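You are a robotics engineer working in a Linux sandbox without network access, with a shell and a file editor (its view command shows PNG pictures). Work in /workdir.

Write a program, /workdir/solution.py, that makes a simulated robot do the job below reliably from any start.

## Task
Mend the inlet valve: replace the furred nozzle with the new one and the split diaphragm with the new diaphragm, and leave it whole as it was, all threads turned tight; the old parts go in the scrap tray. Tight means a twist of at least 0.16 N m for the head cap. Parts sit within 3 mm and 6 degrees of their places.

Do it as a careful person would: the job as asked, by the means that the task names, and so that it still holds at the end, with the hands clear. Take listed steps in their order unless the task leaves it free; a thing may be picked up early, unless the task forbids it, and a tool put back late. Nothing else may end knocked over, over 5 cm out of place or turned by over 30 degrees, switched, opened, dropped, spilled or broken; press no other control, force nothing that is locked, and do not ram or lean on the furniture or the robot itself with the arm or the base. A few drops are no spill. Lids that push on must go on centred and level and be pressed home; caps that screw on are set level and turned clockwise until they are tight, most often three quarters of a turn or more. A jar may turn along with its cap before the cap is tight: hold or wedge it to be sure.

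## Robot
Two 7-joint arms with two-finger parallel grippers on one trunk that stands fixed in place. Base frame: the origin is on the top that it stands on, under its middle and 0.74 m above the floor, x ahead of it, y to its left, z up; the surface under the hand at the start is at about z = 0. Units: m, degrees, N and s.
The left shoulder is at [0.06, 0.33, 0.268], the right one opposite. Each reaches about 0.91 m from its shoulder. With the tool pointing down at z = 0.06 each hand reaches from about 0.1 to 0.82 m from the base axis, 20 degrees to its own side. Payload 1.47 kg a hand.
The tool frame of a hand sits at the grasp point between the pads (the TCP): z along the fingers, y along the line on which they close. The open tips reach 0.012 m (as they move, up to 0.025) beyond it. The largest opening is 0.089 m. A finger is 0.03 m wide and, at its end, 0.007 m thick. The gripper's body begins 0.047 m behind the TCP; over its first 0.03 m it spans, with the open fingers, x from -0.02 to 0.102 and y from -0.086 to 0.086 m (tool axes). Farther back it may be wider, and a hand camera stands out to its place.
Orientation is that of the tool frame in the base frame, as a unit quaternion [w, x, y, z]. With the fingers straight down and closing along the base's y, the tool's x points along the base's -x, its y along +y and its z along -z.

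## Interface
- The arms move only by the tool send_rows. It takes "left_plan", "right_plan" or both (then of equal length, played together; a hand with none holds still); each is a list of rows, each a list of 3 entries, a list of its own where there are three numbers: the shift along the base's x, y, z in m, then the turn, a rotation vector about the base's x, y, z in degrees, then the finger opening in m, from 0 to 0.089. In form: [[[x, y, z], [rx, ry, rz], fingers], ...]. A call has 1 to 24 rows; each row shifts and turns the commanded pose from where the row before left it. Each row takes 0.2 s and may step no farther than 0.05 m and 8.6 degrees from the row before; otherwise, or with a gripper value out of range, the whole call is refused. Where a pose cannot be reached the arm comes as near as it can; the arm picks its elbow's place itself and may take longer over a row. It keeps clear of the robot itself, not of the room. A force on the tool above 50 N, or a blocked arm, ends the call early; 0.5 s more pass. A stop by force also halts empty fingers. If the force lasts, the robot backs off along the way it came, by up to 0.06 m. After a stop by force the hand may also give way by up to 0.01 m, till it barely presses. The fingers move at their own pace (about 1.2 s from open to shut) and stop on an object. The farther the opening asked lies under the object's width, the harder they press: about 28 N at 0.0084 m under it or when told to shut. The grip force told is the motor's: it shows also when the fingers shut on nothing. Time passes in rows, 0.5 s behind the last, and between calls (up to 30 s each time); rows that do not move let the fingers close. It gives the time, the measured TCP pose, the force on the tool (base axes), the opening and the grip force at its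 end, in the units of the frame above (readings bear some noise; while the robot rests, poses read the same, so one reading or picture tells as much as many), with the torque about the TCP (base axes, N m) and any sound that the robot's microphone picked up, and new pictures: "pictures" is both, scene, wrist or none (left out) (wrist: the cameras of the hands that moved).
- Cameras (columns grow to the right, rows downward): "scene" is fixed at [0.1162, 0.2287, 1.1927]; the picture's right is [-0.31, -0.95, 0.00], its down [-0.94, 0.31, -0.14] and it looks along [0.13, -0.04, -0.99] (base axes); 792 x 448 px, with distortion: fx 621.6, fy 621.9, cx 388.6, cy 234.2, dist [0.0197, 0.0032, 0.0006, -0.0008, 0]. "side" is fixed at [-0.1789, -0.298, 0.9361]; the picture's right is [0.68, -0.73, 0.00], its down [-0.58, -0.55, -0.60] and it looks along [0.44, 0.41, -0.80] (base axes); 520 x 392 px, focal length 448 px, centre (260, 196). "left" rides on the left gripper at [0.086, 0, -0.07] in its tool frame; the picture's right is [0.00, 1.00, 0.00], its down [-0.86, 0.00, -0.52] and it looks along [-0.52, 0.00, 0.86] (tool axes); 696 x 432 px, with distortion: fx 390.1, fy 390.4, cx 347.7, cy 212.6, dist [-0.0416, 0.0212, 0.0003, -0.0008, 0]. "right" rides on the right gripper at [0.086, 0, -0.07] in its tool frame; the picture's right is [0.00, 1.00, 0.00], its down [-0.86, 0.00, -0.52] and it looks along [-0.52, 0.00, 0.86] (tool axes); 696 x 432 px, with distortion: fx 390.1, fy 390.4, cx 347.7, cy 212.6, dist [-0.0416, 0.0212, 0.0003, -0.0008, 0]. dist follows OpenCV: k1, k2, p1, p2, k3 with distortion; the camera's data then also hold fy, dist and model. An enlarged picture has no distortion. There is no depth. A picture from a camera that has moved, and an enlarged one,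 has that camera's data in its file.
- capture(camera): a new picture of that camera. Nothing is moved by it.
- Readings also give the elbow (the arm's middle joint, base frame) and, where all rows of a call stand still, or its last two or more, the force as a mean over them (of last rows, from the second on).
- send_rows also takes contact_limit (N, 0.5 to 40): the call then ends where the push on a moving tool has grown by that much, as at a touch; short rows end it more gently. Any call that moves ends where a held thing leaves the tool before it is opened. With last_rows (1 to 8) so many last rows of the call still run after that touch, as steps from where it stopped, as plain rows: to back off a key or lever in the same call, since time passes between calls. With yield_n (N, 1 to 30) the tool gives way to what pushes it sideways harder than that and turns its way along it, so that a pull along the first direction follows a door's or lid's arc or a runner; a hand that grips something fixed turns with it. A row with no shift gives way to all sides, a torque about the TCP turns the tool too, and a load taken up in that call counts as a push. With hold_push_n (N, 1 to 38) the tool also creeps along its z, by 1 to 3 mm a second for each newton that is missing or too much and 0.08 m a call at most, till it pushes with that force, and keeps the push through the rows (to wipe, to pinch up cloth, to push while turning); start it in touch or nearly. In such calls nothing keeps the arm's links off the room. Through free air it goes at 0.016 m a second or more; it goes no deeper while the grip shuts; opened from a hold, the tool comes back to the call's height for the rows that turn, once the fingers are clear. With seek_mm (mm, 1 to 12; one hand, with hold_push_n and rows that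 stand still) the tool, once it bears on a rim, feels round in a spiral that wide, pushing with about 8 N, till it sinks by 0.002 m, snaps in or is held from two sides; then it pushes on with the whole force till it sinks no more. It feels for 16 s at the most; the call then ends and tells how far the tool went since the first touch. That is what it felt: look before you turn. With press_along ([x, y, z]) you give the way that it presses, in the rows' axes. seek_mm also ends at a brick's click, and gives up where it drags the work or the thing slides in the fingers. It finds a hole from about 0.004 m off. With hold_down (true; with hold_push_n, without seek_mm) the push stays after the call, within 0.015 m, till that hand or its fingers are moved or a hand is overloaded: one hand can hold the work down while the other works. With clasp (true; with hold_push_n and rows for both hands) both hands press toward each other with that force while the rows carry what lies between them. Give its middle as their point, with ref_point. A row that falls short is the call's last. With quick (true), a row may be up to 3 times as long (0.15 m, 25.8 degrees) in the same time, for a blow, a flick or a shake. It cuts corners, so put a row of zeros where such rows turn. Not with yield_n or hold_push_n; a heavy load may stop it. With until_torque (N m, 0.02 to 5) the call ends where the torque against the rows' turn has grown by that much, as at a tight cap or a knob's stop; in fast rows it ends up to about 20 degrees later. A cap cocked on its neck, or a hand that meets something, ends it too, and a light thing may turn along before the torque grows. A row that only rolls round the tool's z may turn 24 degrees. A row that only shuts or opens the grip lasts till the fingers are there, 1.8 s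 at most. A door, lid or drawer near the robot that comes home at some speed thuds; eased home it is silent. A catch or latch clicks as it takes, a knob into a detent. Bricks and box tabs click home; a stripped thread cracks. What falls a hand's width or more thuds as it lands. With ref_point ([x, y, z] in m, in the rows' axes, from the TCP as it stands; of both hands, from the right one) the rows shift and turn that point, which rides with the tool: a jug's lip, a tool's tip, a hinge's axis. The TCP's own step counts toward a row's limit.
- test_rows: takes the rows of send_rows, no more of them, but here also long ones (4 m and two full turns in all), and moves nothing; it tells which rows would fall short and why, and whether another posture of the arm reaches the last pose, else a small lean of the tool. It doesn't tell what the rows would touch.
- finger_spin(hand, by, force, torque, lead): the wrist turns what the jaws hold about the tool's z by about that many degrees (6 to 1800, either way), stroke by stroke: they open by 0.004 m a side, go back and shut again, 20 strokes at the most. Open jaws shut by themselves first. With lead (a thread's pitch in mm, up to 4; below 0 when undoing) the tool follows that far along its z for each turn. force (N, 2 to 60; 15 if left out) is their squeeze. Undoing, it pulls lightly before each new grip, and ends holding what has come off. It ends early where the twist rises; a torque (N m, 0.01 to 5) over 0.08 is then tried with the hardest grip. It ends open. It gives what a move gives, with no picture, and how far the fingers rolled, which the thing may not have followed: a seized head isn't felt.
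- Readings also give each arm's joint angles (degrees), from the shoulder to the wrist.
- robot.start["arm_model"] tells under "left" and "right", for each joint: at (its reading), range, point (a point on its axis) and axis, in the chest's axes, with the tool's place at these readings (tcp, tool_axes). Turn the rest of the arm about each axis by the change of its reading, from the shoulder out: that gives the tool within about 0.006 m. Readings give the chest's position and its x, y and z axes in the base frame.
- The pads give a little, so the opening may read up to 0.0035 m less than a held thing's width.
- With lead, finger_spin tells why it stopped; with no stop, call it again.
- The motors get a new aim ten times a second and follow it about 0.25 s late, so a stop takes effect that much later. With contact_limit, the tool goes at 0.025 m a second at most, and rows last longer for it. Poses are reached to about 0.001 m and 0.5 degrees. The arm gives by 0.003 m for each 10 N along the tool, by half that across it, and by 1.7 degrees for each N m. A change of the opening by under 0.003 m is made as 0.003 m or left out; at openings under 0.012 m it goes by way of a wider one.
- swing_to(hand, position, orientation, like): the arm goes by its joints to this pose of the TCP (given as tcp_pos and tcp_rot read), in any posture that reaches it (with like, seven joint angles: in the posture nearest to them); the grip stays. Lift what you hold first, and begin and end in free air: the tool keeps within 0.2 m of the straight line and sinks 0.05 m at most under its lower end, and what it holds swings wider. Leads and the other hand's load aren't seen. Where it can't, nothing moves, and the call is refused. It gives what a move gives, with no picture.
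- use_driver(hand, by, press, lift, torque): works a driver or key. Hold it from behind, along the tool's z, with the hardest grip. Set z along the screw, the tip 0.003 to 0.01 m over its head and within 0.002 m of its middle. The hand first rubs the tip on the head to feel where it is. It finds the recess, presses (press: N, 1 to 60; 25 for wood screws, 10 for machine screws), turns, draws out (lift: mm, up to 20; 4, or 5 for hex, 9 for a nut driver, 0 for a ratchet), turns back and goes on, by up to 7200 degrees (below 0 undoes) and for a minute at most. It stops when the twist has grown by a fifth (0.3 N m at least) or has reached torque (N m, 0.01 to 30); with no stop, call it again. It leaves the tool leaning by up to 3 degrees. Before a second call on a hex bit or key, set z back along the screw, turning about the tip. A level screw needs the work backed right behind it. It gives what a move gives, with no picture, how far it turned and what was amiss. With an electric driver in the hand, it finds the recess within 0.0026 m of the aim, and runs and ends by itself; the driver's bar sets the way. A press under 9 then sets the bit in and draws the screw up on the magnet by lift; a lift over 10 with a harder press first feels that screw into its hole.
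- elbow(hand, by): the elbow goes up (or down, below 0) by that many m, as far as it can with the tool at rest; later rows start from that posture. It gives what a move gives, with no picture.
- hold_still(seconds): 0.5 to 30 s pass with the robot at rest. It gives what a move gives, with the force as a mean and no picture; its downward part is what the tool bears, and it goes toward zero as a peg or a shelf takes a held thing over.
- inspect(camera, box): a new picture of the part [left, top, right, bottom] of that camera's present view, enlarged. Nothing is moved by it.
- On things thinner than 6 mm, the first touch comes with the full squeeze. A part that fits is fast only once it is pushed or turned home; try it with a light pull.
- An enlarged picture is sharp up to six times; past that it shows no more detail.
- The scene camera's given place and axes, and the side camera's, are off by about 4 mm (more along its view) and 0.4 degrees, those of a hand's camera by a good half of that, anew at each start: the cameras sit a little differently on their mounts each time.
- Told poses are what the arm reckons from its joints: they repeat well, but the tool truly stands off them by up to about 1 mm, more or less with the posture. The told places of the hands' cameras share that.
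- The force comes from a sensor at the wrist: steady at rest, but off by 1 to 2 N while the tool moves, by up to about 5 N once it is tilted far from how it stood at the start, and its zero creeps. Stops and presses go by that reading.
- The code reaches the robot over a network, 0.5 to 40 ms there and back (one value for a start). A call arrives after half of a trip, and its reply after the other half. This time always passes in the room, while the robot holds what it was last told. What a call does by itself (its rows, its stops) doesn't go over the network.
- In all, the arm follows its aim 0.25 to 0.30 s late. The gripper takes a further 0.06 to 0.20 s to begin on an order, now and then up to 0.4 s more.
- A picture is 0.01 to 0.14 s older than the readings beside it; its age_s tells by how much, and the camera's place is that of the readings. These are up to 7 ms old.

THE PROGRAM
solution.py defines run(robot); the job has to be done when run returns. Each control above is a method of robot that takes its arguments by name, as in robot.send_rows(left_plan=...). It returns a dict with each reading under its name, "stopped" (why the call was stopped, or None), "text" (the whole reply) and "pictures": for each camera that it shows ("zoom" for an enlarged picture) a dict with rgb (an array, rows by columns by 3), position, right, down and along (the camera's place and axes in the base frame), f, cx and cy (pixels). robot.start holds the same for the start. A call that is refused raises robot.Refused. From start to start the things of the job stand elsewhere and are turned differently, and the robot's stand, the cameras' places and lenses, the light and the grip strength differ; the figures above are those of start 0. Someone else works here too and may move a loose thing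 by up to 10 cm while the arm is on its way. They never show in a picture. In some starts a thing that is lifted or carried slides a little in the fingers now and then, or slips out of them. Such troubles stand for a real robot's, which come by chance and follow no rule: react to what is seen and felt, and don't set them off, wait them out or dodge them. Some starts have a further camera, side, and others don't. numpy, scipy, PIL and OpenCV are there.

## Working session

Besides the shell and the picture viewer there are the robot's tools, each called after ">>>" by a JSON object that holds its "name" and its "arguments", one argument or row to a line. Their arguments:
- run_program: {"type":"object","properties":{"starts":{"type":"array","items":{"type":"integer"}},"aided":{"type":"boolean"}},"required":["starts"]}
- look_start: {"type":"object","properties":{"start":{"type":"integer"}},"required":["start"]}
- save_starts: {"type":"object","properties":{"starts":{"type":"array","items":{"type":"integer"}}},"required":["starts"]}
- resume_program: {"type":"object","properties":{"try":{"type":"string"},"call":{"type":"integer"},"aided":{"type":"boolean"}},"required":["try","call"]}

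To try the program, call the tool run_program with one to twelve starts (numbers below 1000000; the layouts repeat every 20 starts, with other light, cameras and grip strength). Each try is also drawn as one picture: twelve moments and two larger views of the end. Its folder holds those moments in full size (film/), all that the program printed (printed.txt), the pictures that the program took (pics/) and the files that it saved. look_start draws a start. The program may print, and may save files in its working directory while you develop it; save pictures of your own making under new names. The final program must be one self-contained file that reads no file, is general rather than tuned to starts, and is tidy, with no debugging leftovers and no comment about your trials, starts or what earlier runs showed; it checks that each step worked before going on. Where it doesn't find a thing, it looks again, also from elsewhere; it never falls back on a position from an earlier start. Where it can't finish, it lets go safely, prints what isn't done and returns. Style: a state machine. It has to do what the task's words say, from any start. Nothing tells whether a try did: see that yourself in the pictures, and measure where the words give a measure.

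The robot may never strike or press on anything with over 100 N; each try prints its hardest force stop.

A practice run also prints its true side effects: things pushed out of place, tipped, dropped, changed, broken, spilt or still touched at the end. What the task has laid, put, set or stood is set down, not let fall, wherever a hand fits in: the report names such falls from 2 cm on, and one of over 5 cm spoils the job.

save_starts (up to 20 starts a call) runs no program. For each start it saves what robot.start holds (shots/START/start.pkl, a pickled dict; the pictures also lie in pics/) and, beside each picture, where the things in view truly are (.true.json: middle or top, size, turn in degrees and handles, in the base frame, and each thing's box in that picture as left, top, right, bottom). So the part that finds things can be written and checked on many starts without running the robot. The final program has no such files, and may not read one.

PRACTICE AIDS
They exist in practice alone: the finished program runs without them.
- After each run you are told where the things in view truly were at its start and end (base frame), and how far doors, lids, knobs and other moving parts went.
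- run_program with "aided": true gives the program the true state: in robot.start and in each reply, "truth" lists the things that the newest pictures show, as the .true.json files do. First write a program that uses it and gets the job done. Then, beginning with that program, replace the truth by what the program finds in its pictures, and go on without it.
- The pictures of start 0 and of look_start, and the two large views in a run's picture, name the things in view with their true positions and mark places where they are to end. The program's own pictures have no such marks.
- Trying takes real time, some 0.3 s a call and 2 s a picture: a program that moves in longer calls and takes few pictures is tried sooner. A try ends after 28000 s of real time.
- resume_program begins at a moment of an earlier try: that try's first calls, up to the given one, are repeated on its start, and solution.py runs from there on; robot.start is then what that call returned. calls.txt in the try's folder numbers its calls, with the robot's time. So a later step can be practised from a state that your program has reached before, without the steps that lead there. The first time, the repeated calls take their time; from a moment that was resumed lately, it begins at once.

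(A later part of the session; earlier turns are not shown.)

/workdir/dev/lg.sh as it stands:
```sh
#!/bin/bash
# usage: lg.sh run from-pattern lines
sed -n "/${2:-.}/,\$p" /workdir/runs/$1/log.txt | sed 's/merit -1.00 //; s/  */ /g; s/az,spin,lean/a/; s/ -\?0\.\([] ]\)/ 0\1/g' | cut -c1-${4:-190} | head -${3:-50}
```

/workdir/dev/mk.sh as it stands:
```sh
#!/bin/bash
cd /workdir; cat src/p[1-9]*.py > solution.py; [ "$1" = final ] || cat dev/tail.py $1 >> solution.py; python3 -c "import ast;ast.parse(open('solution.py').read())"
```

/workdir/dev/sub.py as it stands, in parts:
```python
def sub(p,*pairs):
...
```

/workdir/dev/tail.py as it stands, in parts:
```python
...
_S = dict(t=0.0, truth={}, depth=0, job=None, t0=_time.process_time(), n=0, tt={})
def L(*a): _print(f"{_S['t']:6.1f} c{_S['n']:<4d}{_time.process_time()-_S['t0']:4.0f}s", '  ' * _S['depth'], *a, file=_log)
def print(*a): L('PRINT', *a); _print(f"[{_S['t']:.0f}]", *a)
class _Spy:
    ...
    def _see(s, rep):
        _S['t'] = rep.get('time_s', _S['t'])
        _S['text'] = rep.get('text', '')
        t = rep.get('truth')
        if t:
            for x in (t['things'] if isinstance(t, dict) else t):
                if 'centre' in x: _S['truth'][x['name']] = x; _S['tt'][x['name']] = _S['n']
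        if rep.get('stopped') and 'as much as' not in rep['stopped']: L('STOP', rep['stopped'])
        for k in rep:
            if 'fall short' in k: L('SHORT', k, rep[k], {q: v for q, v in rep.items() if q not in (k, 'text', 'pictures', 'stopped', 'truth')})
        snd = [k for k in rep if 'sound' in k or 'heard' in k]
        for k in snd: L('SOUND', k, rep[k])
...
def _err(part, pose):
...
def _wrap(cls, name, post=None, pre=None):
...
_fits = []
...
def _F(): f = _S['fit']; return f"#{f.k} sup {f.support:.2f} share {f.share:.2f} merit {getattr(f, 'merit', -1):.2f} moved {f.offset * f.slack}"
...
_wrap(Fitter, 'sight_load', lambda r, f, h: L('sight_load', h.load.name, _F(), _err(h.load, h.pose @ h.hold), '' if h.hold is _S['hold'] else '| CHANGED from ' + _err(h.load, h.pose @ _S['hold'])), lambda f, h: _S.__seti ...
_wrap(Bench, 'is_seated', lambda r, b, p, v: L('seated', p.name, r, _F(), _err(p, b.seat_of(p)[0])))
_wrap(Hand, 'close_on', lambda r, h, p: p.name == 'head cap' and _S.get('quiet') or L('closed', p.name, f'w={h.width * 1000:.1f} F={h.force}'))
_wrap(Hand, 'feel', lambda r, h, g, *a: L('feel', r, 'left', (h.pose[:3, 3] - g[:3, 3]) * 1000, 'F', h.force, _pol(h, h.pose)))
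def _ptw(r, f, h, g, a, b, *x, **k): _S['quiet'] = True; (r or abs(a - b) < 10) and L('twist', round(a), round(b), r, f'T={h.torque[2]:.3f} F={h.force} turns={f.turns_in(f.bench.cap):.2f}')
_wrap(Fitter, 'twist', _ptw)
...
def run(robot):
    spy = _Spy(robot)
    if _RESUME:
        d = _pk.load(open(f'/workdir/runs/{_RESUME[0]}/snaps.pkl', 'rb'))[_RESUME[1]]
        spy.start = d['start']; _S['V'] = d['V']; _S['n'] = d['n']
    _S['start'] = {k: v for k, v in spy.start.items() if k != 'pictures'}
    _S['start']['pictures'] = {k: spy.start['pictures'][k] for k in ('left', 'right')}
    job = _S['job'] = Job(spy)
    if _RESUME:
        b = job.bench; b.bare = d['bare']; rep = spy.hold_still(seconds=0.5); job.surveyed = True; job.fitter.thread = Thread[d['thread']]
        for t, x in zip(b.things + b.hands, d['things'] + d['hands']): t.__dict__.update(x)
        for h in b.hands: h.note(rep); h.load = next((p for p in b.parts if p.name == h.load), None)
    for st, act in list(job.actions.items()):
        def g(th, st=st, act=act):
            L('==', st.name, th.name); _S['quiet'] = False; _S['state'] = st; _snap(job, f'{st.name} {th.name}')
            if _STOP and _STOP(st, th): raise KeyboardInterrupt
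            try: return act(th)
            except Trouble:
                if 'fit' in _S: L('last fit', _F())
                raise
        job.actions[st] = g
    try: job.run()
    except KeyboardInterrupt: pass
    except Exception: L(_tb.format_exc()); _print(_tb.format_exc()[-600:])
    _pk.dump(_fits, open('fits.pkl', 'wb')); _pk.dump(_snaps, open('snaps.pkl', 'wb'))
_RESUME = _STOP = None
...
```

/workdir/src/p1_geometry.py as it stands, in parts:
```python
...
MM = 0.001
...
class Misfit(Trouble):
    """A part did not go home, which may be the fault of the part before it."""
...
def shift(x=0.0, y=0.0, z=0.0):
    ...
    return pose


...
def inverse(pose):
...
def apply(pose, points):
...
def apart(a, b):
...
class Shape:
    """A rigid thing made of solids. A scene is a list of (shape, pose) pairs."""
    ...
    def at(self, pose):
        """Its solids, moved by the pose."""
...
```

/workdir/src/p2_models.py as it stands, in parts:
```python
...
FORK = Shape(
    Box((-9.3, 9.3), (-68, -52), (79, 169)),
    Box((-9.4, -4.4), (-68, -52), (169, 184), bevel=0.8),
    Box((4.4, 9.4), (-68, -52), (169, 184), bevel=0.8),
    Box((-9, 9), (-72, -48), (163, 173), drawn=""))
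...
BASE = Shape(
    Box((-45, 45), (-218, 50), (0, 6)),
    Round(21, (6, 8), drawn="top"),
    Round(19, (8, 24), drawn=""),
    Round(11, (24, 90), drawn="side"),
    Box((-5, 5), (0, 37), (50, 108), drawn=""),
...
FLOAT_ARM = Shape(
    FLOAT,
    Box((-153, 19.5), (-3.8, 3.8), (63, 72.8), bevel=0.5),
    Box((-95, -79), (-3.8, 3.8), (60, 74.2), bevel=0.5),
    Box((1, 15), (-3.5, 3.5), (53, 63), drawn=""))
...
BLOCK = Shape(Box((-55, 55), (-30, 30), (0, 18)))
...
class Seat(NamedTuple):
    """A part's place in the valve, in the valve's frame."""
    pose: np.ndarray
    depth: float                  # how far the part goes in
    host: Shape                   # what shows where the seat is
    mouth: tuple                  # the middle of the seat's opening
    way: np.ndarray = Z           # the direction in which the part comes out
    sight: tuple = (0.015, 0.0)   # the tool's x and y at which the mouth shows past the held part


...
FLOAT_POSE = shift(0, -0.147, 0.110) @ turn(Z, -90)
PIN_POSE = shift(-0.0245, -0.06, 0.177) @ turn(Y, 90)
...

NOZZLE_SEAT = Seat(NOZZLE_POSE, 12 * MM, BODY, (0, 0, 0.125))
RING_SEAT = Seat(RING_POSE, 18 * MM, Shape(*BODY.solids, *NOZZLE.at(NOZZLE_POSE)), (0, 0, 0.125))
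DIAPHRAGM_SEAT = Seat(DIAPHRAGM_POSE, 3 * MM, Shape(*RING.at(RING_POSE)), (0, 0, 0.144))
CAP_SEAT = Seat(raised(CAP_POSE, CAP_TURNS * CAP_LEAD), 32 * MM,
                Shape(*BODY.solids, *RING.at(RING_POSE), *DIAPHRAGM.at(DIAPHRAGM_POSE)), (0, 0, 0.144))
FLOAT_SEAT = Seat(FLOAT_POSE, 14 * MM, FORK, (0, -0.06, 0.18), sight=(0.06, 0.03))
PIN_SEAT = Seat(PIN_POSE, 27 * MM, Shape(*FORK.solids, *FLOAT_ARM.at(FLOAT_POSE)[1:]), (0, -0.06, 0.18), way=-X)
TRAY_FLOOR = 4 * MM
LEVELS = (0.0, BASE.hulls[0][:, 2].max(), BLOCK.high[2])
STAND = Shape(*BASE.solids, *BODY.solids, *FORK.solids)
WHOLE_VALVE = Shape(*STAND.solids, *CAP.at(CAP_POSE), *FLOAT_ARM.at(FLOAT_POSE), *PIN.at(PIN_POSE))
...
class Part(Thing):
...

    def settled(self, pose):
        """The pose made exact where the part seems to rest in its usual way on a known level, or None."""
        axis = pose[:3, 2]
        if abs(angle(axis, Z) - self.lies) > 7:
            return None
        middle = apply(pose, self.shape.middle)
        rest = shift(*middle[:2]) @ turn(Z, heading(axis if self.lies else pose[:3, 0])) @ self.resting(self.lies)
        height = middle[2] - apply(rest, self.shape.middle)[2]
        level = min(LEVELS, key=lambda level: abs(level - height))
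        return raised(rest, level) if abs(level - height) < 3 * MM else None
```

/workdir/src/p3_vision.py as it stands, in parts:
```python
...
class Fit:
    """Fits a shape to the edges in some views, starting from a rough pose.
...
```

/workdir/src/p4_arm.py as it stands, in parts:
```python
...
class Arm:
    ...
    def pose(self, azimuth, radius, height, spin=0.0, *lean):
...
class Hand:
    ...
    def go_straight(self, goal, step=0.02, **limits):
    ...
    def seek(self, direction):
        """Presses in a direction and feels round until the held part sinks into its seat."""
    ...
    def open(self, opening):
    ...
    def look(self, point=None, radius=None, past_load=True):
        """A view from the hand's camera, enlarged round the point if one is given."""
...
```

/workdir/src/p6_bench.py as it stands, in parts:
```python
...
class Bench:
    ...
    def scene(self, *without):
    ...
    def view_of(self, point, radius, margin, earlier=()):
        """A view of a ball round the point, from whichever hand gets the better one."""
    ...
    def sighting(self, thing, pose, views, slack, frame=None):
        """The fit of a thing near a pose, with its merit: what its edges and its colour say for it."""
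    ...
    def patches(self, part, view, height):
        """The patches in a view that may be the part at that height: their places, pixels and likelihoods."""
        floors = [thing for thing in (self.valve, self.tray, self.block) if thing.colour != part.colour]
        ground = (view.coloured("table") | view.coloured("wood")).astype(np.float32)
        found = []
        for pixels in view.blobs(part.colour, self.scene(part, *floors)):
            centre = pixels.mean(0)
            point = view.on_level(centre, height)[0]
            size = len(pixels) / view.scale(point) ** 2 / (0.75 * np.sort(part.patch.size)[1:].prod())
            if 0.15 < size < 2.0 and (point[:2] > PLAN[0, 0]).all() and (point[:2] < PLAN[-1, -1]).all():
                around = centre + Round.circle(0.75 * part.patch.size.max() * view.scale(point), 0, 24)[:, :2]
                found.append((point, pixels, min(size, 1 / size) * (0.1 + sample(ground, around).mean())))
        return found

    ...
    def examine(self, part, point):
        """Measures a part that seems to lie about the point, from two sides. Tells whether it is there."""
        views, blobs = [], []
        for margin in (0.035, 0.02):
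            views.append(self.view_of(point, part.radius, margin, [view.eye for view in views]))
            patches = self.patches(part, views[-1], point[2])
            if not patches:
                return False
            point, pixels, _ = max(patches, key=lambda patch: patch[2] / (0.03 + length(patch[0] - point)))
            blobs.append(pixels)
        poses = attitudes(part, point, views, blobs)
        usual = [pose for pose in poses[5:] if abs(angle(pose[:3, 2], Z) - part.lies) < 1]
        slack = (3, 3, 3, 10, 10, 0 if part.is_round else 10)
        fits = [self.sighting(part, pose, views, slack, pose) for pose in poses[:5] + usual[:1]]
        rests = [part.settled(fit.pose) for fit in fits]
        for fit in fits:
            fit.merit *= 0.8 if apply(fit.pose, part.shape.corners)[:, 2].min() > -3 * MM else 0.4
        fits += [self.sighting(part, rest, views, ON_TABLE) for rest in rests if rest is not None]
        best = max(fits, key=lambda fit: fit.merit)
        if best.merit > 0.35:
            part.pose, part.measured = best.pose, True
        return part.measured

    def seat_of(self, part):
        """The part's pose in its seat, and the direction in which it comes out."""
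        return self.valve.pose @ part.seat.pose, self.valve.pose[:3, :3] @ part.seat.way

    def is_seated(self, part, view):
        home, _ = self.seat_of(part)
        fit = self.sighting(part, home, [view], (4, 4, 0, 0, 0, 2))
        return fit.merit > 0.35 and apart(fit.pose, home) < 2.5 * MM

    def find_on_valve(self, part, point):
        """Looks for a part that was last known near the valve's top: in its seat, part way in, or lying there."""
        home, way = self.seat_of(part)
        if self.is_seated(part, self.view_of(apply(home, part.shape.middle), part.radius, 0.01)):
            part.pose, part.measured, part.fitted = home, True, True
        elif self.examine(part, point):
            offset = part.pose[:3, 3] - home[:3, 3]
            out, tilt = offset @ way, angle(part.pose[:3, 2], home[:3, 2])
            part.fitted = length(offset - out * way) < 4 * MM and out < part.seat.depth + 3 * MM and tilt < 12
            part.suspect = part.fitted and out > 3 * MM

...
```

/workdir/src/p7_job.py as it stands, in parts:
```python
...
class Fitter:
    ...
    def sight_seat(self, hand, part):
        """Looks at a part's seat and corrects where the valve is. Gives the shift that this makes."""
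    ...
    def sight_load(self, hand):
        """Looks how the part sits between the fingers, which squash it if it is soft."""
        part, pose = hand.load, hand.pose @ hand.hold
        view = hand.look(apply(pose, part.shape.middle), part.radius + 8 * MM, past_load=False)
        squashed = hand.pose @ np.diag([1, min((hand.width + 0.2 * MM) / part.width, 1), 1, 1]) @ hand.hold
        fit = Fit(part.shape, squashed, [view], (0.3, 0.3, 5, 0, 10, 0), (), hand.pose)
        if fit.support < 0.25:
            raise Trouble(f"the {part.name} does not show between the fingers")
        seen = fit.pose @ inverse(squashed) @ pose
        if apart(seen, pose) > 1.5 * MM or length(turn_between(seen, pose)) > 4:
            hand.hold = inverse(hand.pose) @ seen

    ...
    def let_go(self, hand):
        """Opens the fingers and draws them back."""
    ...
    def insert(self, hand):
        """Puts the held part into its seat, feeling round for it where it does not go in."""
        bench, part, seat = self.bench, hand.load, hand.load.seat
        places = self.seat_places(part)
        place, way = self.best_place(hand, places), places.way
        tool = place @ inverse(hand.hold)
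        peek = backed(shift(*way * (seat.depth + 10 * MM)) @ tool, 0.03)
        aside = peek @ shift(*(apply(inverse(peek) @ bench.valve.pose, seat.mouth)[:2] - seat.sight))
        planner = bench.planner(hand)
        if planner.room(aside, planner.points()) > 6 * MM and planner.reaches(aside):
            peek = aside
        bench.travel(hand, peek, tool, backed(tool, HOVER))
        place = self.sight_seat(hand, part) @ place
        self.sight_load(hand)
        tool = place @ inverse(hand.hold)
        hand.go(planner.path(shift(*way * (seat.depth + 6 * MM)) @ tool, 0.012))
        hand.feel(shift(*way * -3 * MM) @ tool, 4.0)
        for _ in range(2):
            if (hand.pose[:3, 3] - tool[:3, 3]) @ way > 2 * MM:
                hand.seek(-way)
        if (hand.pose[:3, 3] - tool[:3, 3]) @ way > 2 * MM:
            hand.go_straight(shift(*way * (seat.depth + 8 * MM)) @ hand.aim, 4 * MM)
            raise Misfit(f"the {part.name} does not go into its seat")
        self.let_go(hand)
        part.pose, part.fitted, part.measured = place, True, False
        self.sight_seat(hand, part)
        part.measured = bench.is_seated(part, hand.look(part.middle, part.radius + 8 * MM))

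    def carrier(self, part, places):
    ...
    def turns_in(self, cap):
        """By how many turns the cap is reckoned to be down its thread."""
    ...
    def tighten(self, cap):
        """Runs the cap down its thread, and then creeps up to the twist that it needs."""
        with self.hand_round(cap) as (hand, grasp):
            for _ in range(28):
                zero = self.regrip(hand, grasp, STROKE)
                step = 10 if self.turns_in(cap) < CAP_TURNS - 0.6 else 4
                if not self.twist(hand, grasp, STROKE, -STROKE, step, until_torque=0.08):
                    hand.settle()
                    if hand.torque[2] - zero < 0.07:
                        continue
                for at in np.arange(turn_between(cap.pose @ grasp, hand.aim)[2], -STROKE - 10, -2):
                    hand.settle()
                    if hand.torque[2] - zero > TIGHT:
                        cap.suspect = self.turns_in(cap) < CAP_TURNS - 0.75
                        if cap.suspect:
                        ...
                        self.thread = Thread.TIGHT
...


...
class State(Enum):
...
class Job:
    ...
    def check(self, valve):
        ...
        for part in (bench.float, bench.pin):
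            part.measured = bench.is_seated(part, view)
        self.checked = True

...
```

```bash
cd /workdir && python3 - <<'E'
exec(open('dev/sub.py').read())
sub('src/p2_models.py',
('''    def settled(self, pose):
        """The pose made exact where the part seems to rest in its usual way on a known level, or None."""''',
'''    def settled(self, pose, levels):
        """The pose made exact where the part seems to rest in its usual way on one of the levels, or None."""'''),
('min(LEVELS, key','min(levels, key'),('abs(level - height) < 3 * MM','abs(level - height) < 4 * MM'),
('LEVELS = (0.0, BASE.hulls[0][:, 2].max(), BLOCK.high[2])\n',''),
('''    host: Shape                   # what shows''','''    play: float                   # how far from its place it may show
    host: Shape                   # what shows'''),
('NOZZLE_POSE, 12 * MM,','NOZZLE_POSE, 12 * MM, 2 * MM,'),
('RING_POSE, 18 * MM,','RING_POSE, 18 * MM, 2 * MM,'),
('DIAPHRAGM_POSE, 3 * MM,','DIAPHRAGM_POSE, 3 * MM, 1.2 * MM,'),
('CAP_LEAD), 32 * MM,','CAP_LEAD), 32 * MM, 4.5 * MM,'),
('FLOAT_POSE, 14 * MM,','FLOAT_POSE, 14 * MM, 3 * MM,'),
('PIN_SEAT = Seat(PIN_POSE, 27 * MM, Shape(*FORK.solids, *FLOAT_ARM.at(FLOAT_POSE)[1:]), (0, -0.06, 0.18), way=-X)',
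 'PIN_SEAT = Seat(PIN_POSE, 27 * MM, 2.5 * MM,\n                Shape(*FORK.solids, *FLOAT_ARM.at(FLOAT_POSE)[1:]), (0, -0.06, 0.18), way=-X)'),
)
s=open('src/p6_bench.py').read()
a=s.index('        rests = [part.settled'); b=s.index('    def seat_of')
s=s[:a]+'''        most = 0.35
        for fit in fits:
            rest = part.settled(fit.pose, self.levels(apply(fit.pose, part.shape.middle)))
            sunk = apply(fit.pose, part.shape.corners)[:, 2].min() < -3 * MM
            merit = fit.merit * (1.15 if rest is not None else 0.5 if sunk else 1.0)
            if merit > most:
                most, part.pose, part.measured = merit, fit.pose if rest is None else rest, True
        return part.measured

    def levels(self, point):
        """The heights on which a part may stand at a point: the valve's plate, the tray, the table or the block."""
        for thing in (self.valve, self.tray):
            slab = thing.shape.solids[0]
            if thing.measured and (np.abs(apply(inverse(thing.pose @ slab.frame), point)) < slab.half)[:2].all():
                return [2 * slab.half[2]]
        return [0.0, BLOCK.high[2]]

'''+s[b:]
a=s.index('    def is_seated'); b=s.index('            offset = part.pose[:3, 3] - home')
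s=s[:a]+'''    def check_seat(self, part, view):
        """Notes from a view whether a part is in its seat, and whether it is home there."""
        home, _ = self.seat_of(part)
        fit = self.sighting(part, home, [view], (4, 4, 0, 0, 0, 2))
        host = Fit(part.seat.host, self.valve.pose, [view], (3, 3, 0, 0, 0, 0), [(part.shape, fit.pose)])
        error = apart(fit.pose, host.pose @ part.seat.pose if host.support > 0.5 and host.share > 0.3 else home)
        part.fitted = part.measured = fit.merit > 0.35 and error < 6 * MM
        part.suspect = part.fitted and error > part.seat.play
        if part.fitted:
            part.pose = fit.pose if part.suspect else home

    def find_on_valve(self, part, point):
        """Looks for a part that was last known near the valve's top: in its seat, part way in, or lying there."""
        home, way = self.seat_of(part)
        self.check_seat(part, self.view_of(apply(home, part.shape.middle), part.radius, 0.01))
        if not part.measured and self.examine(part, point):
'''+s[b:]
open('src/p6_bench.py','w').write(s)
sub('src/p6_bench.py',
('(self.valve, self.tray, self.block) if thing.colour','(self.valve, self.tray, self.block, self.ring) if thing.colour'))
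sub('src/p7_job.py',
('''        for _ in range(2):
            if (hand.pose[:3, 3] - tool[:3, 3]) @ way > 2 * MM:
                hand.seek(-way)
        if (hand.pose[:3, 3] - tool[:3, 3]) @ way > 2 * MM:
            hand.go_straight(shift(*way * (seat.depth + 8 * MM)) @ hand.aim, 4 * MM)
            raise Misfit(f"the {part.name} does not go into its seat")
        self.let_go(hand)
        part.pose, part.fitted, part.measured = place, True, False
        self.sight_seat(hand, part)
        part.measured = bench.is_seated(part, hand.look(part.middle, part.radius + 8 * MM))
''','''        if self.press_home(hand, place, way) > 3.5 * MM:
            hand.go_straight(shift(*way * (seat.depth + 8 * MM)) @ hand.aim, 4 * MM)
            raise Misfit(f"the {part.name} does not go into its seat")
        part.measured = False
        self.let_go(hand)
        bench.check_seat(part, hand.look(part.middle, part.radius + 14 * MM))
        if part.suspect:
            raise Misfit(f"the {part.name} does not sit right")

    def press_home(self, hand, place, way):
        """Feels round for the seat while the held part stands short of its place. Gives how far short it ends."""
        def short():
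            return ((hand.pose @ hand.hold)[:3, 3] - place[:3, 3]) @ way

        if short() > 2 * MM:
            with suppress(Trouble):
                self.sight_load(hand)
        before = np.inf
        while 2 * MM < short() < before - MM:
            before = short()
            hand.seek(-way)
        return short()
'''),
('''        """Puts the held part into its seat, feeling round for it where it does not go in."""''','''        """Puts the held part into its seat, and looks whether it sits right."""'''),
('(0.3, 0.3, 5, 0, 10, 0), (), hand.pose)','(0.3, 0.3, 6, 0, 10, 0), self.bench.scene(), hand.pose)'),
('''            part.measured = bench.is_seated(part, view)''','''            bench.check_seat(part, view)'''),
('CAP_TURNS - 0.75','CAP_TURNS - 0.5'),
)
sub('dev/tail.py',
("_wrap(Bench, 'is_seated', lambda r, b, p, v: L('seated', p.name, r, _F(), _err(p, b.seat_of(p)[0])))",
"""def _pcs(r, b, p, v):
    f, h = _fits[-2], _fits[-1]
    L('seated', p.name, p.fitted, 'SUSPECT' if p.suspect else '', f"#{len(_fits) - 2} sup {f['support']:.2f} merit {_S['merit']:.2f} host {h['support']:.2f}/{_S['fit'].share:.2f}", 'off', (f['pose'] - h['pose'] @ p.seat.pose)[:2, 3] * 1000, (f['pose'] - f['start'])[:2, 3] * 1000, _err(p, f['pose']))
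_wrap(Bench, 'check_seat', _pcs)
_wrap(Bench, 'sighting', lambda r, *a, **k: (_S.__setitem__('merit', r.merit), _fits[-1].update(merit=r.merit, name=a[1].name, colour=a[1].colour)))
def _pse(h):
    if not h.settled and _S.get('state') is State.TIGHTEN: _S['want'] = True
_wrap(Hand, 'settle', lambda r, h: _S.pop('want', 0) and _S.setdefault('T', []).append((round(_S['job'].fitter.turns_in(_S['job'].bench.cap), 2), int(h.width > 0.055), float(h.torque[2]))), _pse)
_wrap(Fitter, 'tighten', lambda r, f, c: L('torques', ' '.join(f"{a}{'o' if b else ':'}{c * 100:.0f}" for a, b, c in _S.pop('T'))))"""),
("(r or abs(a - b) < 10) and L('twist'","r and L('twist'"),
("    _pk.dump(_fits,","    import resource; L('rss', resource.getrusage(0).ru_maxrss // 1024)\n    _pk.dump(_fits,"),
("if rep.get('stopped') and 'as much as' not in rep['stopped']:","if rep.get('stopped') and not any(x in rep['stopped'] for x in ('as much as', 'it sank and', 'torque grew')):"),
)
E
dev/mk.sh; cat > dev/t24.py <<'E'
exec(open('/workdir/dev/t14.py').read())
import resource; print(resource.getrusage(0).ru_maxrss//1024)
E
python3 dev/t24.py 4
```

```text
4 20s valve [-1.1 -0.1  0. ] 0.55/0.55 0.79/0.79 0.46/0.46 0.79/0.79 0.28/0.00 | leaflet [-1.1  0.4  0. ] 0.76/0.76 0.76/0.76 0.96/0.96 0.96/0.96 0.76/0.76 | scrap t [   0.2    1.  -179.3] 0.85/0.66 0.85/0.66 0.45/0.00 0.85/0.65 0.85/0.65 | spares  [ -1.2   0.2 179.7] 0.82/0.82 0.82/0.82 0.61/0.61 0.82/0.82 0.82/0.82 | new nozzle [2, 167] | new diaphragm [2, 284, 218, 547, 566, 522, 351]
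215
```

>>> {"name": "run_program", "arguments": {
  "starts": [20,21,22,23,26,27,28,29,31,37,38,39],
  "aided": true
}}

```text
start 20: the program ran to its end; ended at 537 s after 322 calls; force stops 0; side effects: none; picture: runs/018_start20/film.png
truly, at the start (base frame, m): new nozzle middle [0.488, 0.216, 0.014], turned -126.0 degrees; new diaphragm middle [0.261, 0.242, 0.007], turned 151.0 degrees; float arm middle [0.33, 0.077, 0.147], turned -90.0 degrees; pivot pin middle [0.327, 0.115, 0.177], turned -90.0 degrees; head cap middle [0.33, 0.175, 0.141], turned -90.0 degrees; scrap tray top [0.253, -0.18, 0.004], turned -87.0 degrees; leaflet middle [0.519, 0.473, 0.133], turned -89.0 degrees; spares block middle [0.267, 0.379, 0.009], turned -100.0 degrees; scrap tray middle [0.253, -0.18, 0.015], turned -87.0 degrees
truly, at the end (base frame, m): new nozzle middle [0.329, 0.175, 0.127], turned -95.0 degrees; seat ring middle [0.33, 0.175, 0.133], turned -90.0 degrees; new diaphragm middle [0.261, 0.242, 0.007], turned 151.0 degrees; float arm middle [0.455, -0.112, 0.037], turned -105.0 degrees; pivot pin middle [0.479, 0.099, 0.007], turned -165.0 degrees; head cap middle [0.56, -0.26, 0.029], turned -45.0 degrees; furred nozzle middle [0.266, -0.216, 0.018], turned -119.0 degrees; split diaphragm middle [0.263, -0.144, 0.011], turned -121.0 degrees; scrap tray top [0.253, -0.18, 0.004], turned -87.0 degrees; leaflet middle [0.519, 0.473, 0.133], turned -89.0 degrees
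[42] Could not find the new nozzle: the right hand cannot reach its goal.
[78] Could not find the new diaphragm: the right hand cannot reach its goal.
[532] Could not fit the new diaphragm: the right hand cannot reach its goal.
[532] Could not fit the new diaphragm: the right hand cannot reach its goal.
[532] Could not fit the new diaphragm: the right hand cannot reach its goal.
[532] Could not fit the new diaphragm: the right hand cannot reach its goal.
[532] Could not fit the new diaphragm: the right hand cannot reach its goal.
[532] Could not fit the new diaphragm: the right hand cannot reach its goal.
[532] Not done: fit the new diaphragm; fit the head cap; fit the float arm; fit the pivot pin; tighten the head cap.

start 21: the program ran to its end; ended at 828 s after 531 calls; force stops 0; side effects: none; picture: runs/018_start21/film.png
truly, at the start (base frame, m): new nozzle middle [0.383, 0.048, 0.014], turned 74.0 degrees; new diaphragm middle [0.263, 0.045, 0.007], turned -54.0 degrees; float arm middle [0.28, -0.123, 0.147], turned -90.0 degrees; pivot pin middle [0.277, -0.085, 0.177], turned -90.0 degrees; head cap middle [0.28, -0.025, 0.141], turned -90.0 degrees; scrap tray top [0.197, -0.349, 0.004], turned -108.0 degrees; leaflet middle [0.531, 0.16, 0.133], turned -90.0 degrees; spares block middle [0.317, 0.182, 0.009], turned -116.0 degrees
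truly, at the end (base frame, m): new nozzle middle [0.28, -0.025, 0.127], turned 89.0 degrees; new diaphragm middle [0.281, -0.024, 0.148], turned -100.0 degrees; float arm middle [0.281, -0.123, 0.147], turned -90.0 degrees; pivot pin middle [0.277, -0.086, 0.177], turned -91.0 degrees; head cap middle [0.28, -0.025, 0.142], turned -78.0 degrees; furred nozzle middle [0.197, -0.388, 0.018], turned -179.0 degrees; split diaphragm middle [0.219, -0.318, 0.011], turned -150.0 degrees; scrap tray top [0.197, -0.349, 0.004], turned -108.0 degrees
[443] Could not fit the seat ring: the seat ring slipped out of the fingers.
[828] The valve is mended.

start 22: the program ran to its end; ended at 741 s after 463 calls; force stops 0; side effects: none; picture: runs/018_start22/film.png
truly, at the start (base frame, m): new nozzle middle [0.34, 0.242, 0.014], turned 163.0 degrees; new diaphragm middle [0.337, 0.122, 0.011], turned 99.0 degrees; float arm middle [0.28, 0.027, 0.147], turned -90.0 degrees; pivot pin middle [0.277, 0.065, 0.177], turned -90.0 degrees; head cap middle [0.28, 0.125, 0.141], turned -90.0 degrees; scrap tray top [0.247, -0.258, 0.004], turned -81.0 degrees; leaflet middle [0.576, 0.427, 0.133], turned -84.0 degrees; spares block middle [0.172, 0.263, 0.009], turned -117.0 degrees
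truly, at the end (base frame, m): new nozzle middle [0.34, 0.242, 0.014], turned 163.0 degrees; new diaphragm middle [0.337, 0.122, 0.011], turned 99.0 degrees; float arm middle [0.28, 0.027, 0.147], turned -90.0 degrees; pivot pin middle [0.277, 0.065, 0.177], turned -90.0 degrees; head cap middle [0.28, 0.125, 0.141], turned -90.0 degrees; scrap tray top [0.247, -0.258, 0.004], turned -81.0 degrees
[183] Could not find the new diaphragm: the new diaphragm is nowhere to be seen.
[280] Could not find the new diaphragm: the new diaphragm is nowhere to be seen.
[390] Could not find the new diaphragm: the new diaphragm is nowhere to be seen.
[509] Could not find the new diaphragm: the new diaphragm is nowhere to be seen.
[615] Could not find the new diaphragm: the new diaphragm is nowhere to be seen.
[736] Could not find the new diaphragm: the new diaphragm is nowhere to be seen.
[741] Not done: put the furred nozzle in the scrap tray; put the split diaphragm in the scrap tray; fit the new nozzle; fit the new diaphragm; tighten the head cap.

start 23: the program ran to its end; ended at 805 s after 514 calls; force stops 0; side effects: none; picture: runs/018_start23/film.png
truly, at the start (base frame, m): new nozzle middle [0.432, -0.035, 0.014], turned -51.0 degrees; new diaphragm middle [0.254, -0.015, 0.007], turned -65.0 degrees; float arm middle [0.33, -0.023, 0.147], turned -90.0 degrees; pivot pin middle [0.327, 0.015, 0.177], turned -90.0 degrees; head cap middle [0.33, 0.075, 0.141], turned -90.0 degrees; scrap tray top [0.397, -0.235, 0.004], turned -55.0 degrees; leaflet middle [0.593, 0.243, 0.133], turned -96.0 degrees; scrap tray middle [0.397, -0.235, 0.015], turned -55.0 degrees; spares block middle [0.217, 0.12, 0.009], turned -99.0 degrees
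truly, at the end (base frame, m): new nozzle middle [0.33, 0.076, 0.127], turned -37.0 degrees; new diaphragm middle [0.331, 0.075, 0.148], turned -110.0 degrees; float arm middle [0.33, -0.023, 0.147], turned -90.0 degrees; pivot pin middle [0.327, 0.015, 0.177], turned -89.0 degrees; head cap middle [0.33, 0.075, 0.142], turned 10.0 degrees; furred nozzle middle [0.427, -0.257, 0.018], turned -135.0 degrees; split diaphragm middle [0.386, -0.198, 0.011], turned -119.0 degrees; scrap tray top [0.397, -0.234, 0.004], turned -55.0 degrees
[805] The valve is mended.

start 26: the program ran to its end; ended at 946 s after 570 calls; force stops 0; side effects: none; picture: runs/018_start26/film.png
truly, at the start (base frame, m): new nozzle middle [0.193, 0.054, 0.014], turned 110.0 degrees; new diaphragm middle [0.267, 0.128, 0.007], turned 75.0 degrees; float arm middle [0.33, 0.077, 0.147], turned -90.0 degrees; pivot pin middle [0.327, 0.115, 0.177], turned -90.0 degrees; head cap middle [0.33, 0.175, 0.141], turned -90.0 degrees; scrap tray top [0.45, -0.175, 0.004], turned -98.0 degrees; leaflet middle [0.521, 0.479, 0.133], turned -74.0 degrees; scrap tray middle [0.45, -0.175, 0.015], turned -98.0 degrees; spares block middle [0.194, 0.339, 0.009], turned -69.0 degrees
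truly, at the end (base frame, m): new nozzle middle [0.33, 0.175, 0.127], turned 140.0 degrees; new diaphragm middle [0.33, 0.175, 0.148], turned 75.0 degrees; float arm middle [0.329, 0.077, 0.147], turned -91.0 degrees; pivot pin middle [0.327, 0.115, 0.177], turned -92.0 degrees; head cap middle [0.33, 0.175, 0.142], turned -168.0 degrees; furred nozzle middle [0.457, -0.212, 0.018], turned -135.0 degrees; split diaphragm middle [0.443, -0.139, 0.011], turned -120.0 degrees; scrap tray top [0.45, -0.175, 0.004], turned -98.0 degrees; leaflet middle [0.521, 0.479, 0.133], turned -74.0 degrees
[557] Could not fit the head cap: the head cap is not where it was.
[838] Could not fit the float arm: the float arm does not sit right.
[946] The valve is mended.

start 27: the program ran to its end; ended at 1011 s after 646 calls; force stops 0; side effects: none; picture: runs/018_start27/film.png
truly, at the start (base frame, m): new nozzle middle [0.51, 0.004, 0.014], turned 95.0 degrees; new diaphragm middle [0.212, 0.272, 0.015], turned -88.0 degrees; float arm middle [0.33, -0.023, 0.147], turned -90.0 degrees; pivot pin middle [0.327, 0.015, 0.177], turned -90.0 degrees; head cap middle [0.33, 0.075, 0.141], turned -90.0 degrees; scrap tray top [0.233, -0.29, 0.004], turned -81.0 degrees
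truly, at the end (base frame, m): new nozzle middle [0.331, 0.075, 0.127], turned 80.0 degrees; new diaphragm middle [0.33, 0.074, 0.148], turned -80.0 degrees; float arm middle [0.331, -0.023, 0.147], turned -90.0 degrees; pivot pin middle [0.327, 0.015, 0.177], turned -89.0 degrees; head cap middle [0.33, 0.075, 0.142], turned 101.0 degrees; furred nozzle middle [0.25, -0.325, 0.018], turned -120.0 degrees; split diaphragm middle [0.24, -0.253, 0.011], turned -120.0 degrees; scrap tray top [0.234, -0.29, 0.004], turned -81.0 degrees
[510] Could not fit the new diaphragm: the right hand cannot reach its goal.
[539] Could not fit the new diaphragm: the new diaphragm does not sit right.
[908] Could not fit the float arm: the float arm does not sit right.
[1011] The valve is mended.

start 28: the program ran to its end; ended at 100 s after 64 calls; force stops 0; side effects: none; picture: runs/018_start28/film.png
truly, at the start (base frame, m): new nozzle middle [0.165, 0.222, 0.014], turned 88.0 degrees; new diaphragm middle [0.081, 0.193, 0.007], turned -164.0 degrees; float arm middle [0.18, -0.123, 0.147], turned -90.0 degrees; pivot pin middle [0.177, -0.085, 0.177], turned -90.0 degrees; head cap middle [0.18, -0.025, 0.141], turned -90.0 degrees; scrap tray top [0.201, -0.351, 0.004], turned -82.0 degrees; leaflet middle [0.422, 0.221, 0.133], turned -70.0 degrees; spares block middle [0.183, 0.129, 0.009], turned -115.0 degrees
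truly, at the end (base frame, m): new nozzle middle [0.165, 0.222, 0.014], turned 88.0 degrees; new diaphragm middle [0.081, 0.193, 0.007], turned -164.0 degrees; float arm middle [0.18, -0.123, 0.147], turned -90.0 degrees; pivot pin middle [0.177, -0.085, 0.177], turned -90.0 degrees; head cap middle [0.18, -0.025, 0.141], turned -90.0 degrees; scrap tray top [0.201, -0.351, 0.004], turned -82.0 degrees
[76] Could not find the new nozzle: the right hand cannot reach its goal.
[78] Could not find the new nozzle: the right hand cannot reach its goal.
[81] Could not find the new nozzle: the right hand cannot reach its goal.
[83] Could not find the new nozzle: the right hand cannot reach its goal.
[85] Could not find the new nozzle: the right hand cannot reach its goal.
[88] Could not find the new nozzle: the right hand cannot reach its goal.
[100] Not done: put the furred nozzle in the scrap tray; put the split diaphragm in the scrap tray; fit the new nozzle; fit the new diaphragm; tighten the head cap.

start 29: the program ran to its end; ended at 839 s after 514 calls; force stops 0; side effects: none; picture: runs/018_start29/film.png
truly, at the start (base frame, m): new nozzle middle [0.105, -0.006, 0.014], turned 78.0 degrees; new diaphragm middle [0.143, -0.162, 0.007], turned 126.0 degrees; float arm middle [0.23, -0.123, 0.147], turned -90.0 degrees; pivot pin middle [0.227, -0.085, 0.177], turned -90.0 degrees; head cap middle [0.23, -0.025, 0.141], turned -90.0 degrees; scrap tray top [0.316, -0.355, 0.004], turned -100.0 degrees; scrap tray middle [0.316, -0.355, 0.015], turned -100.0 degrees
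truly, at the end (base frame, m): new nozzle middle [0.231, -0.025, 0.127], turned 94.0 degrees; seat ring middle [0.23, -0.024, 0.133], turned -94.0 degrees; new diaphragm middle [0.229, -0.024, 0.148], turned 129.0 degrees; float arm middle [0.23, -0.123, 0.147], turned -91.0 degrees; pivot pin middle [0.227, -0.085, 0.177], turned -95.0 degrees; head cap middle [0.23, -0.025, 0.142], turned -77.0 degrees; furred nozzle middle [0.321, -0.393, 0.018], turned -164.0 degrees; split diaphragm middle [0.334, -0.321, 0.011], turned -151.0 degrees; scrap tray top [0.316, -0.355, 0.004], turned -100.0 degrees
[473] Could not fit the new diaphragm: the left hand cannot reach its goal.
[473] Could not fit the new diaphragm: the left hand cannot reach its goal.
[473] Could not fit the new diaphragm: the left hand cannot reach its goal.
[473] Could not fit the new diaphragm: the left hand cannot reach its goal.
[839] The valve is mended.

start 31: the program ran to its end; ended at 899 s after 584 calls; force stops 0; side effects: none; picture: runs/018_start31/film.png
truly, at the start (base frame, m): new nozzle middle [0.346, -0.074, 0.008], turned 90.0 degrees; new diaphragm middle [0.174, -0.086, 0.007], turned 53.0 degrees; float arm middle [0.28, -0.073, 0.147], turned -90.0 degrees; pivot pin middle [0.277, -0.035, 0.177], turned -90.0 degrees; head cap middle [0.28, 0.025, 0.141], turned -90.0 degrees; scrap tray top [0.231, -0.282, 0.004], turned -89.0 degrees; leaflet middle [0.549, 0.239, 0.133], turned -89.0 degrees; spares block middle [0.294, 0.161, 0.009], turned -89.0 degrees
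truly, at the end (base frame, m): new nozzle middle [0.28, 0.025, 0.127], turned 33.0 degrees; new diaphragm middle [0.28, 0.026, 0.148], turned 51.0 degrees; float arm middle [0.28, -0.073, 0.147], turned -90.0 degrees; pivot pin middle [0.277, -0.035, 0.177], turned -90.0 degrees; head cap middle [0.28, 0.025, 0.142], turned -78.0 degrees; furred nozzle middle [0.245, -0.317, 0.018], turned -149.0 degrees; split diaphragm middle [0.243, -0.246, 0.011], turned -136.0 degrees; scrap tray top [0.231, -0.282, 0.004], turned -89.0 degrees
[352] Could not put the split diaphragm in the scrap tray: the split diaphragm is not where it was.
[557] Could not fit the new diaphragm: the new diaphragm does not sit right.
[899] The valve is mended.

start 37: the program ran to its end; ended at 871 s after 549 calls; force stops 0; side effects: none; picture: runs/018_start37/film.png
truly, at the start (base frame, m): new nozzle middle [0.134, 0.126, 0.014], turned -147.0 degrees; new diaphragm middle [0.301, 0.294, 0.007], turned 46.0 degrees; float arm middle [0.28, -0.073, 0.147], turned -90.0 degrees; pivot pin middle [0.277, -0.035, 0.177], turned -90.0 degrees; head cap middle [0.28, 0.025, 0.141], turned -90.0 degrees; scrap tray top [0.201, -0.323, 0.004], turned -100.0 degrees; scrap tray middle [0.201, -0.323, 0.015], turned -100.0 degrees; leaflet middle [0.586, 0.215, 0.133], turned -84.0 degrees
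truly, at the end (base frame, m): new nozzle middle [0.28, 0.025, 0.127], turned -63.0 degrees; new diaphragm middle [0.281, 0.025, 0.148], turned 29.0 degrees; float arm middle [0.28, -0.073, 0.147], turned -90.0 degrees; pivot pin middle [0.277, -0.035, 0.177], turned -88.0 degrees; head cap middle [0.28, 0.025, 0.142], turned -79.0 degrees; furred nozzle middle [0.208, -0.36, 0.018], turned 150.0 degrees; split diaphragm middle [0.219, -0.29, 0.011], turned -75.0 degrees; scrap tray top [0.201, -0.323, 0.004], turned -100.0 degrees
[43] Could not find the new nozzle: the right hand cannot reach its goal.
[79] Could not find the new diaphragm: the right hand cannot reach its goal.
[79] Could not find the new diaphragm: the right hand cannot reach its goal.
[79] Could not find the new diaphragm: the right hand cannot reach its goal.
[79] Could not find the new diaphragm: the right hand cannot reach its goal.
[530] Could not fit the new diaphragm: the new diaphragm does not sit right.
[871] The valve is mended.

start 38: the program ran to its end; ended at 847 s after 525 calls; force stops 0; side effects: none; picture: runs/018_start38/film.png
truly, at the start (base frame, m): new nozzle middle [0.37, 0.326, 0.014], turned 31.0 degrees; new diaphragm middle [0.285, 0.27, 0.025], turned 18.0 degrees; float arm middle [0.33, 0.027, 0.147], turned -90.0 degrees; pivot pin middle [0.327, 0.065, 0.177], turned -90.0 degrees; head cap middle [0.33, 0.125, 0.141], turned -90.0 degrees
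truly, at the end (base frame, m): new nozzle middle [0.331, 0.125, 0.127], turned 1.0 degrees; new diaphragm middle [0.331, 0.124, 0.148], turned 2.0 degrees; float arm middle [0.331, 0.027, 0.147], turned -90.0 degrees; pivot pin middle [0.327, 0.065, 0.177], turned -90.0 degrees; head cap middle [0.33, 0.125, 0.142], turned -35.0 degrees; furred nozzle middle [0.222, -0.217, 0.018], turned -121.0 degrees; split diaphragm middle [0.264, -0.161, 0.011], turned -136.0 degrees; scrap tray top [0.253, -0.196, 0.004], turned -127.0 degrees
[526] Could not fit the head cap: the head cap is not where it was.
[846] The valve is mended.

start 39: the program ran to its end; ended at 131 s after 66 calls; force stops 0; side effects: none; picture: runs/018_start39/film.png
truly, at the start (base frame, m): new nozzle middle [0.306, 0.115, 0.014], turned -74.0 degrees; new diaphragm middle [0.133, 0.028, 0.016], turned 163.0 degrees; float arm middle [0.23, -0.173, 0.147], turned -90.0 degrees; pivot pin middle [0.227, -0.135, 0.177], turned -90.0 degrees; head cap middle [0.23, -0.075, 0.141], turned -90.0 degrees; leaflet middle [0.552, 0.083, 0.133], turned -91.0 degrees; spares block middle [0.122, 0.1, 0.009], turned -108.0 degrees
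truly, at the end (base frame, m): new nozzle middle [0.306, 0.115, 0.014], turned -74.0 degrees; new diaphragm middle [0.133, 0.028, 0.016], turned 163.0 degrees; float arm middle [0.23, -0.173, 0.147], turned -90.0 degrees; pivot pin middle [0.366, -0.153, 0.007], turned 0.0 degrees; head cap middle [0.23, -0.075, 0.141], turned -90.0 degrees; scrap tray top [0.221, -0.437, 0.004], turned -79.0 degrees
[120] Could not put the float arm aside: no grip suits the float arm as it lies.
[120] Could not put the float arm aside: no grip suits the float arm as it lies.
[120] Could not put the float arm aside: no grip suits the float arm as it lies.
[120] Could not put the float arm aside: no grip suits the float arm as it lies.
[120] Could not put the float arm aside: no grip suits the float arm as it lies.
[120] Could not put the float arm aside: no grip suits the float arm as it lies.
[131] Not done: put the furred nozzle in the scrap tray; put the split diaphragm in the scrap tray; fit the new nozzle; fit the new diaphragm; fit the pivot pin; tighten the head cap.
```

```bash
cd /workdir; sort -k2 -n /tmp/mem.log | tail -2; grep -h rss runs/018*/log.txt | awk '{print $3,$5}' | xargs; for n in 20 27 28 29 37; do echo "-- $n"; grep -h "SHORT\|cannot [lr]" runs/018_start$n/log.txt | sed 's/  */ /g' | cut -c1-330 | head -6; done
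```

```text
21:23:50 2178 1806 16.08
21:24:50 2240 1744 8.56
71s 208 83s 266 84s 247 80s 223 107s 225 93s 221 28s 213 91s 216 83s 220 80s 209 96s 226 40s 214
-- 20
 42.2 c31 26s SHORT right hand would fall short row 9, 10, 11 (row 9: the arm is stretched; short by 0.02 m and 2.0 degrees; another posture of the arm reaches the last pose) {}
 42.2 c31 26s cannot right p=[495.3 183.1 130.7] az,spin,lean=[ 50. 50. 15. -13.]
 42.2 c31 26s PRINT Could not find the new nozzle: the right hand cannot reach its goal.
 77.7 c40 28s SHORT right hand would fall short row 16, 17, 18, 19, 20 (row 16: the arm would meet the other arm; short by 0.013 m and 5.0 degrees; another posture of the arm reaches the last pose) {}
 77.7 c40 28s cannot right p=[234.5 218.2 135.2] az,spin,lean=[ 72. -32. -11. -17.]
 77.7 c40 28s PRINT Could not find the new diaphragm: the right hand cannot reach its goal.
-- 27
 510.1 c317 70s SHORT right hand would fall short row 11, 12, 13, 14, 15, 16, 17, 18, 19, 20, 21 (row 11: the arm is stretched; short by 0.02 m and 1.0 degrees; no clear posture reaches the last pose from here; it does with the tool turned by [29.0, -7.0, 4.0] degrees about the base axes) {}
 510.1 c317 70s cannot right p=[192.6 289.2 85.3] az,spin,lean=[ 78. -92. -8. 10.]
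 510.1 c317 70s PRINT Could not fit the new diaphragm: the right hand cannot reach its goal.
-- 28
 76.2 c36 27s SHORT right hand would fall short row 17, 18, 19, 20 (row 17: the arm would meet the other arm; short by 0.001 m and 4.0 degrees; no clear posture reaches the last pose from here; it does with the tool turned by [13.0, 8.0, 0.0] degrees about the base axes) {}
 76.2 c36 27s cannot right p=[176.9 195.5 130.7] az,spin,lean=[ 77. 43. 14. -15.]
 76.2 c36 27s PRINT Could not find the new nozzle: the right hand cannot reach its goal.
 78.5 c41 28s SHORT right hand would fall short row 18, 19 (row 18: the arm would meet the other arm; short by 0.002 m and 8.0 degrees; no clear posture reaches the last pose from here; it does with the tool turned by [9.0, 12.0, 4.0] degrees about the base axes) {}
 78.5 c41 28s cannot right p=[165.2 191.1 130.7] az,spin,lean=[ 79. 21. 7. -19.]
 78.5 c41 28s PRINT Could not find the new nozzle: the right hand cannot reach its goal.
-- 29
 473.1 c294 64s SHORT left hand would fall short row 17, 18, 19, 20, 21 (row 17: the arm would meet the other arm; short by 0.044 m and 0.0 degrees; another posture of the arm reaches the last pose) {}
 473.1 c294 64s cannot left p=[ 133.7 -162.5 79.9] az,spin,lean=[-81. -99. 0. 0.]
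 473.1 c294 64s PRINT Could not fit the new diaphragm: the left hand cannot reach its goal.
 473.1 c295 65s SHORT left hand would fall short row 17, 18, 19, 20, 21 (row 17: the arm would meet the other arm; short by 0.029 m and 0.0 degrees; another posture of the arm reaches the last pose) {}
 473.1 c295 65s cannot left p=[ 140.4 -153.8 79.9] az,spin,lean=[-81. 6. -0. 0.]
 473.1 c295 65s PRINT Could not fit the new diaphragm: the left hand cannot reach its goal.
-- 37
 43.0 c31 26s SHORT right hand would fall short row 12, 13, 14, 15, 16, 17, 18 (row 12: the arm would meet the other arm; short by 0.022 m and 0.0 degrees; another posture of the arm reaches the last pose) {}
 43.0 c31 26s cannot right p=[132.3 134.9 135.6] az,spin,lean=[81. -1. 0. 0.]
 43.0 c31 26s PRINT Could not find the new nozzle: the right hand cannot reach its goal.
 79.0 c40 30s SHORT right hand would fall short row 8, 9, 10, 11, 12, 13, 14, 15, 16 (row 8: the arm would meet the other arm; short by 0.008 m and 4.0 degrees; another posture of the arm reaches the last pose) {}
 79.0 c40 30s cannot right p=[295. 257.3 135.2] az,spin,lean=[ 68. 12. 4. -20.]
 79.0 c40 30s PRINT Could not find the new diaphragm: the right hand cannot reach its goal.
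```

```bash
cd /workdir && dev/lg.sh 018_start22 "locate" 24 170; grep -h "locate" runs/018*/log.txt | grep -c True;  grep "locate.*False" runs/018*/log.txt
```

```text
 42.4 c30 12s locate valve True [280.9 125.1] valve err [0.9 0.1] yaw 0.03
 42.4 c30 18s locate leaflet True [578.6 425.7] 
 42.4 c30 23s locate scrap tray True [ 249.8 -258.3] 
 42.4 c30 26s locate spares block True [174.2 263.6] 
 42.4 c30 27s == FIND new nozzle
 42.4 c30 27s examine new nozzle [341.9 245.7 8. ]
 79.0 c38 29s examined new nozzle True #26 sup 0.95 share 1.00 merit 0.95 moved [ 1.4 0 -1.2 0.9 -14. 0 ] err [-0.3 0.2 -0.5] tilt 0/0 yaw 134.9|0/163.0
 79.0 c38 29s == FIND new diaphragm
 79.0 c38 30s examine new diaphragm [332.8 120.7 6.5]
 89.5 c43 30s examined new diaphragm False #26 sup 0.95 share 1.00 merit 0.95 moved [ 1.4 0 -1.2 0.9 -14. 0 ] no truth
 89.5 c43 30s examine new diaphragm [318.3 -12.3 6.5]
 99.1 c51 33s examined new diaphragm False #32 sup 0.20 share 1.00 merit 0.15 moved [ 3.2 2.7 -1.4 1.8 -8.8 0 ] no truth
 99.1 c51 33s examine new diaphragm [ 382.4 -659.3 6.5]
 113.1 c59 33s examined new diaphragm False #32 sup 0.20 share 1.00 merit 0.15 moved [ 3.2 2.7 -1.4 1.8 -8.8 0 ] no truth
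 130.4 c72 34s calibrate left #33 sup 0.90 share 0.79 moved [-0. 0 0. 0 0. 0] [ 11.7 -22. ]
 150.8 c86 35s calibrate right #34 sup 0.88 share 0.91 moved [-0. 0 0. 0 0.1 0 ] [ 6.4 -19.3]
 150.8 c86 35s examine new diaphragm [331.5 120.3 6.5]
 164.3 c94 37s examined new diaphragm False #39 sup 0.00 share 0.00 merit 0.00 moved [0. 0 0. 0 0. 0] no truth
 164.3 c94 37s examine new diaphragm [317.5 -13.2 6.5]
 172.7 c102 41s examined new diaphragm False #45 sup 0.19 share 1.00 merit 0.09 moved [ 4. 1.3 0.2 2.4 -1.5 0 ] no truth
 172.7 c102 41s examine new diaphragm [306.8 84.6 6.5]
 183.3 c110 43s examined new diaphragm False #50 sup 0.47 share 0.17 merit 0.47 moved [ 0.3 -1.7 -0.3 -7.5 4.4 0 ] no truth
 183.3 c110 43s last fit #50 sup 0.47 share 0.17 merit 0.47 moved [ 0.3 -1.7 -0.3 -7.5 4.4 0 ]
 183.3 c110 43s PRINT Could not find the new diaphragm: the new diaphragm is nowhere to be seen.
48
```

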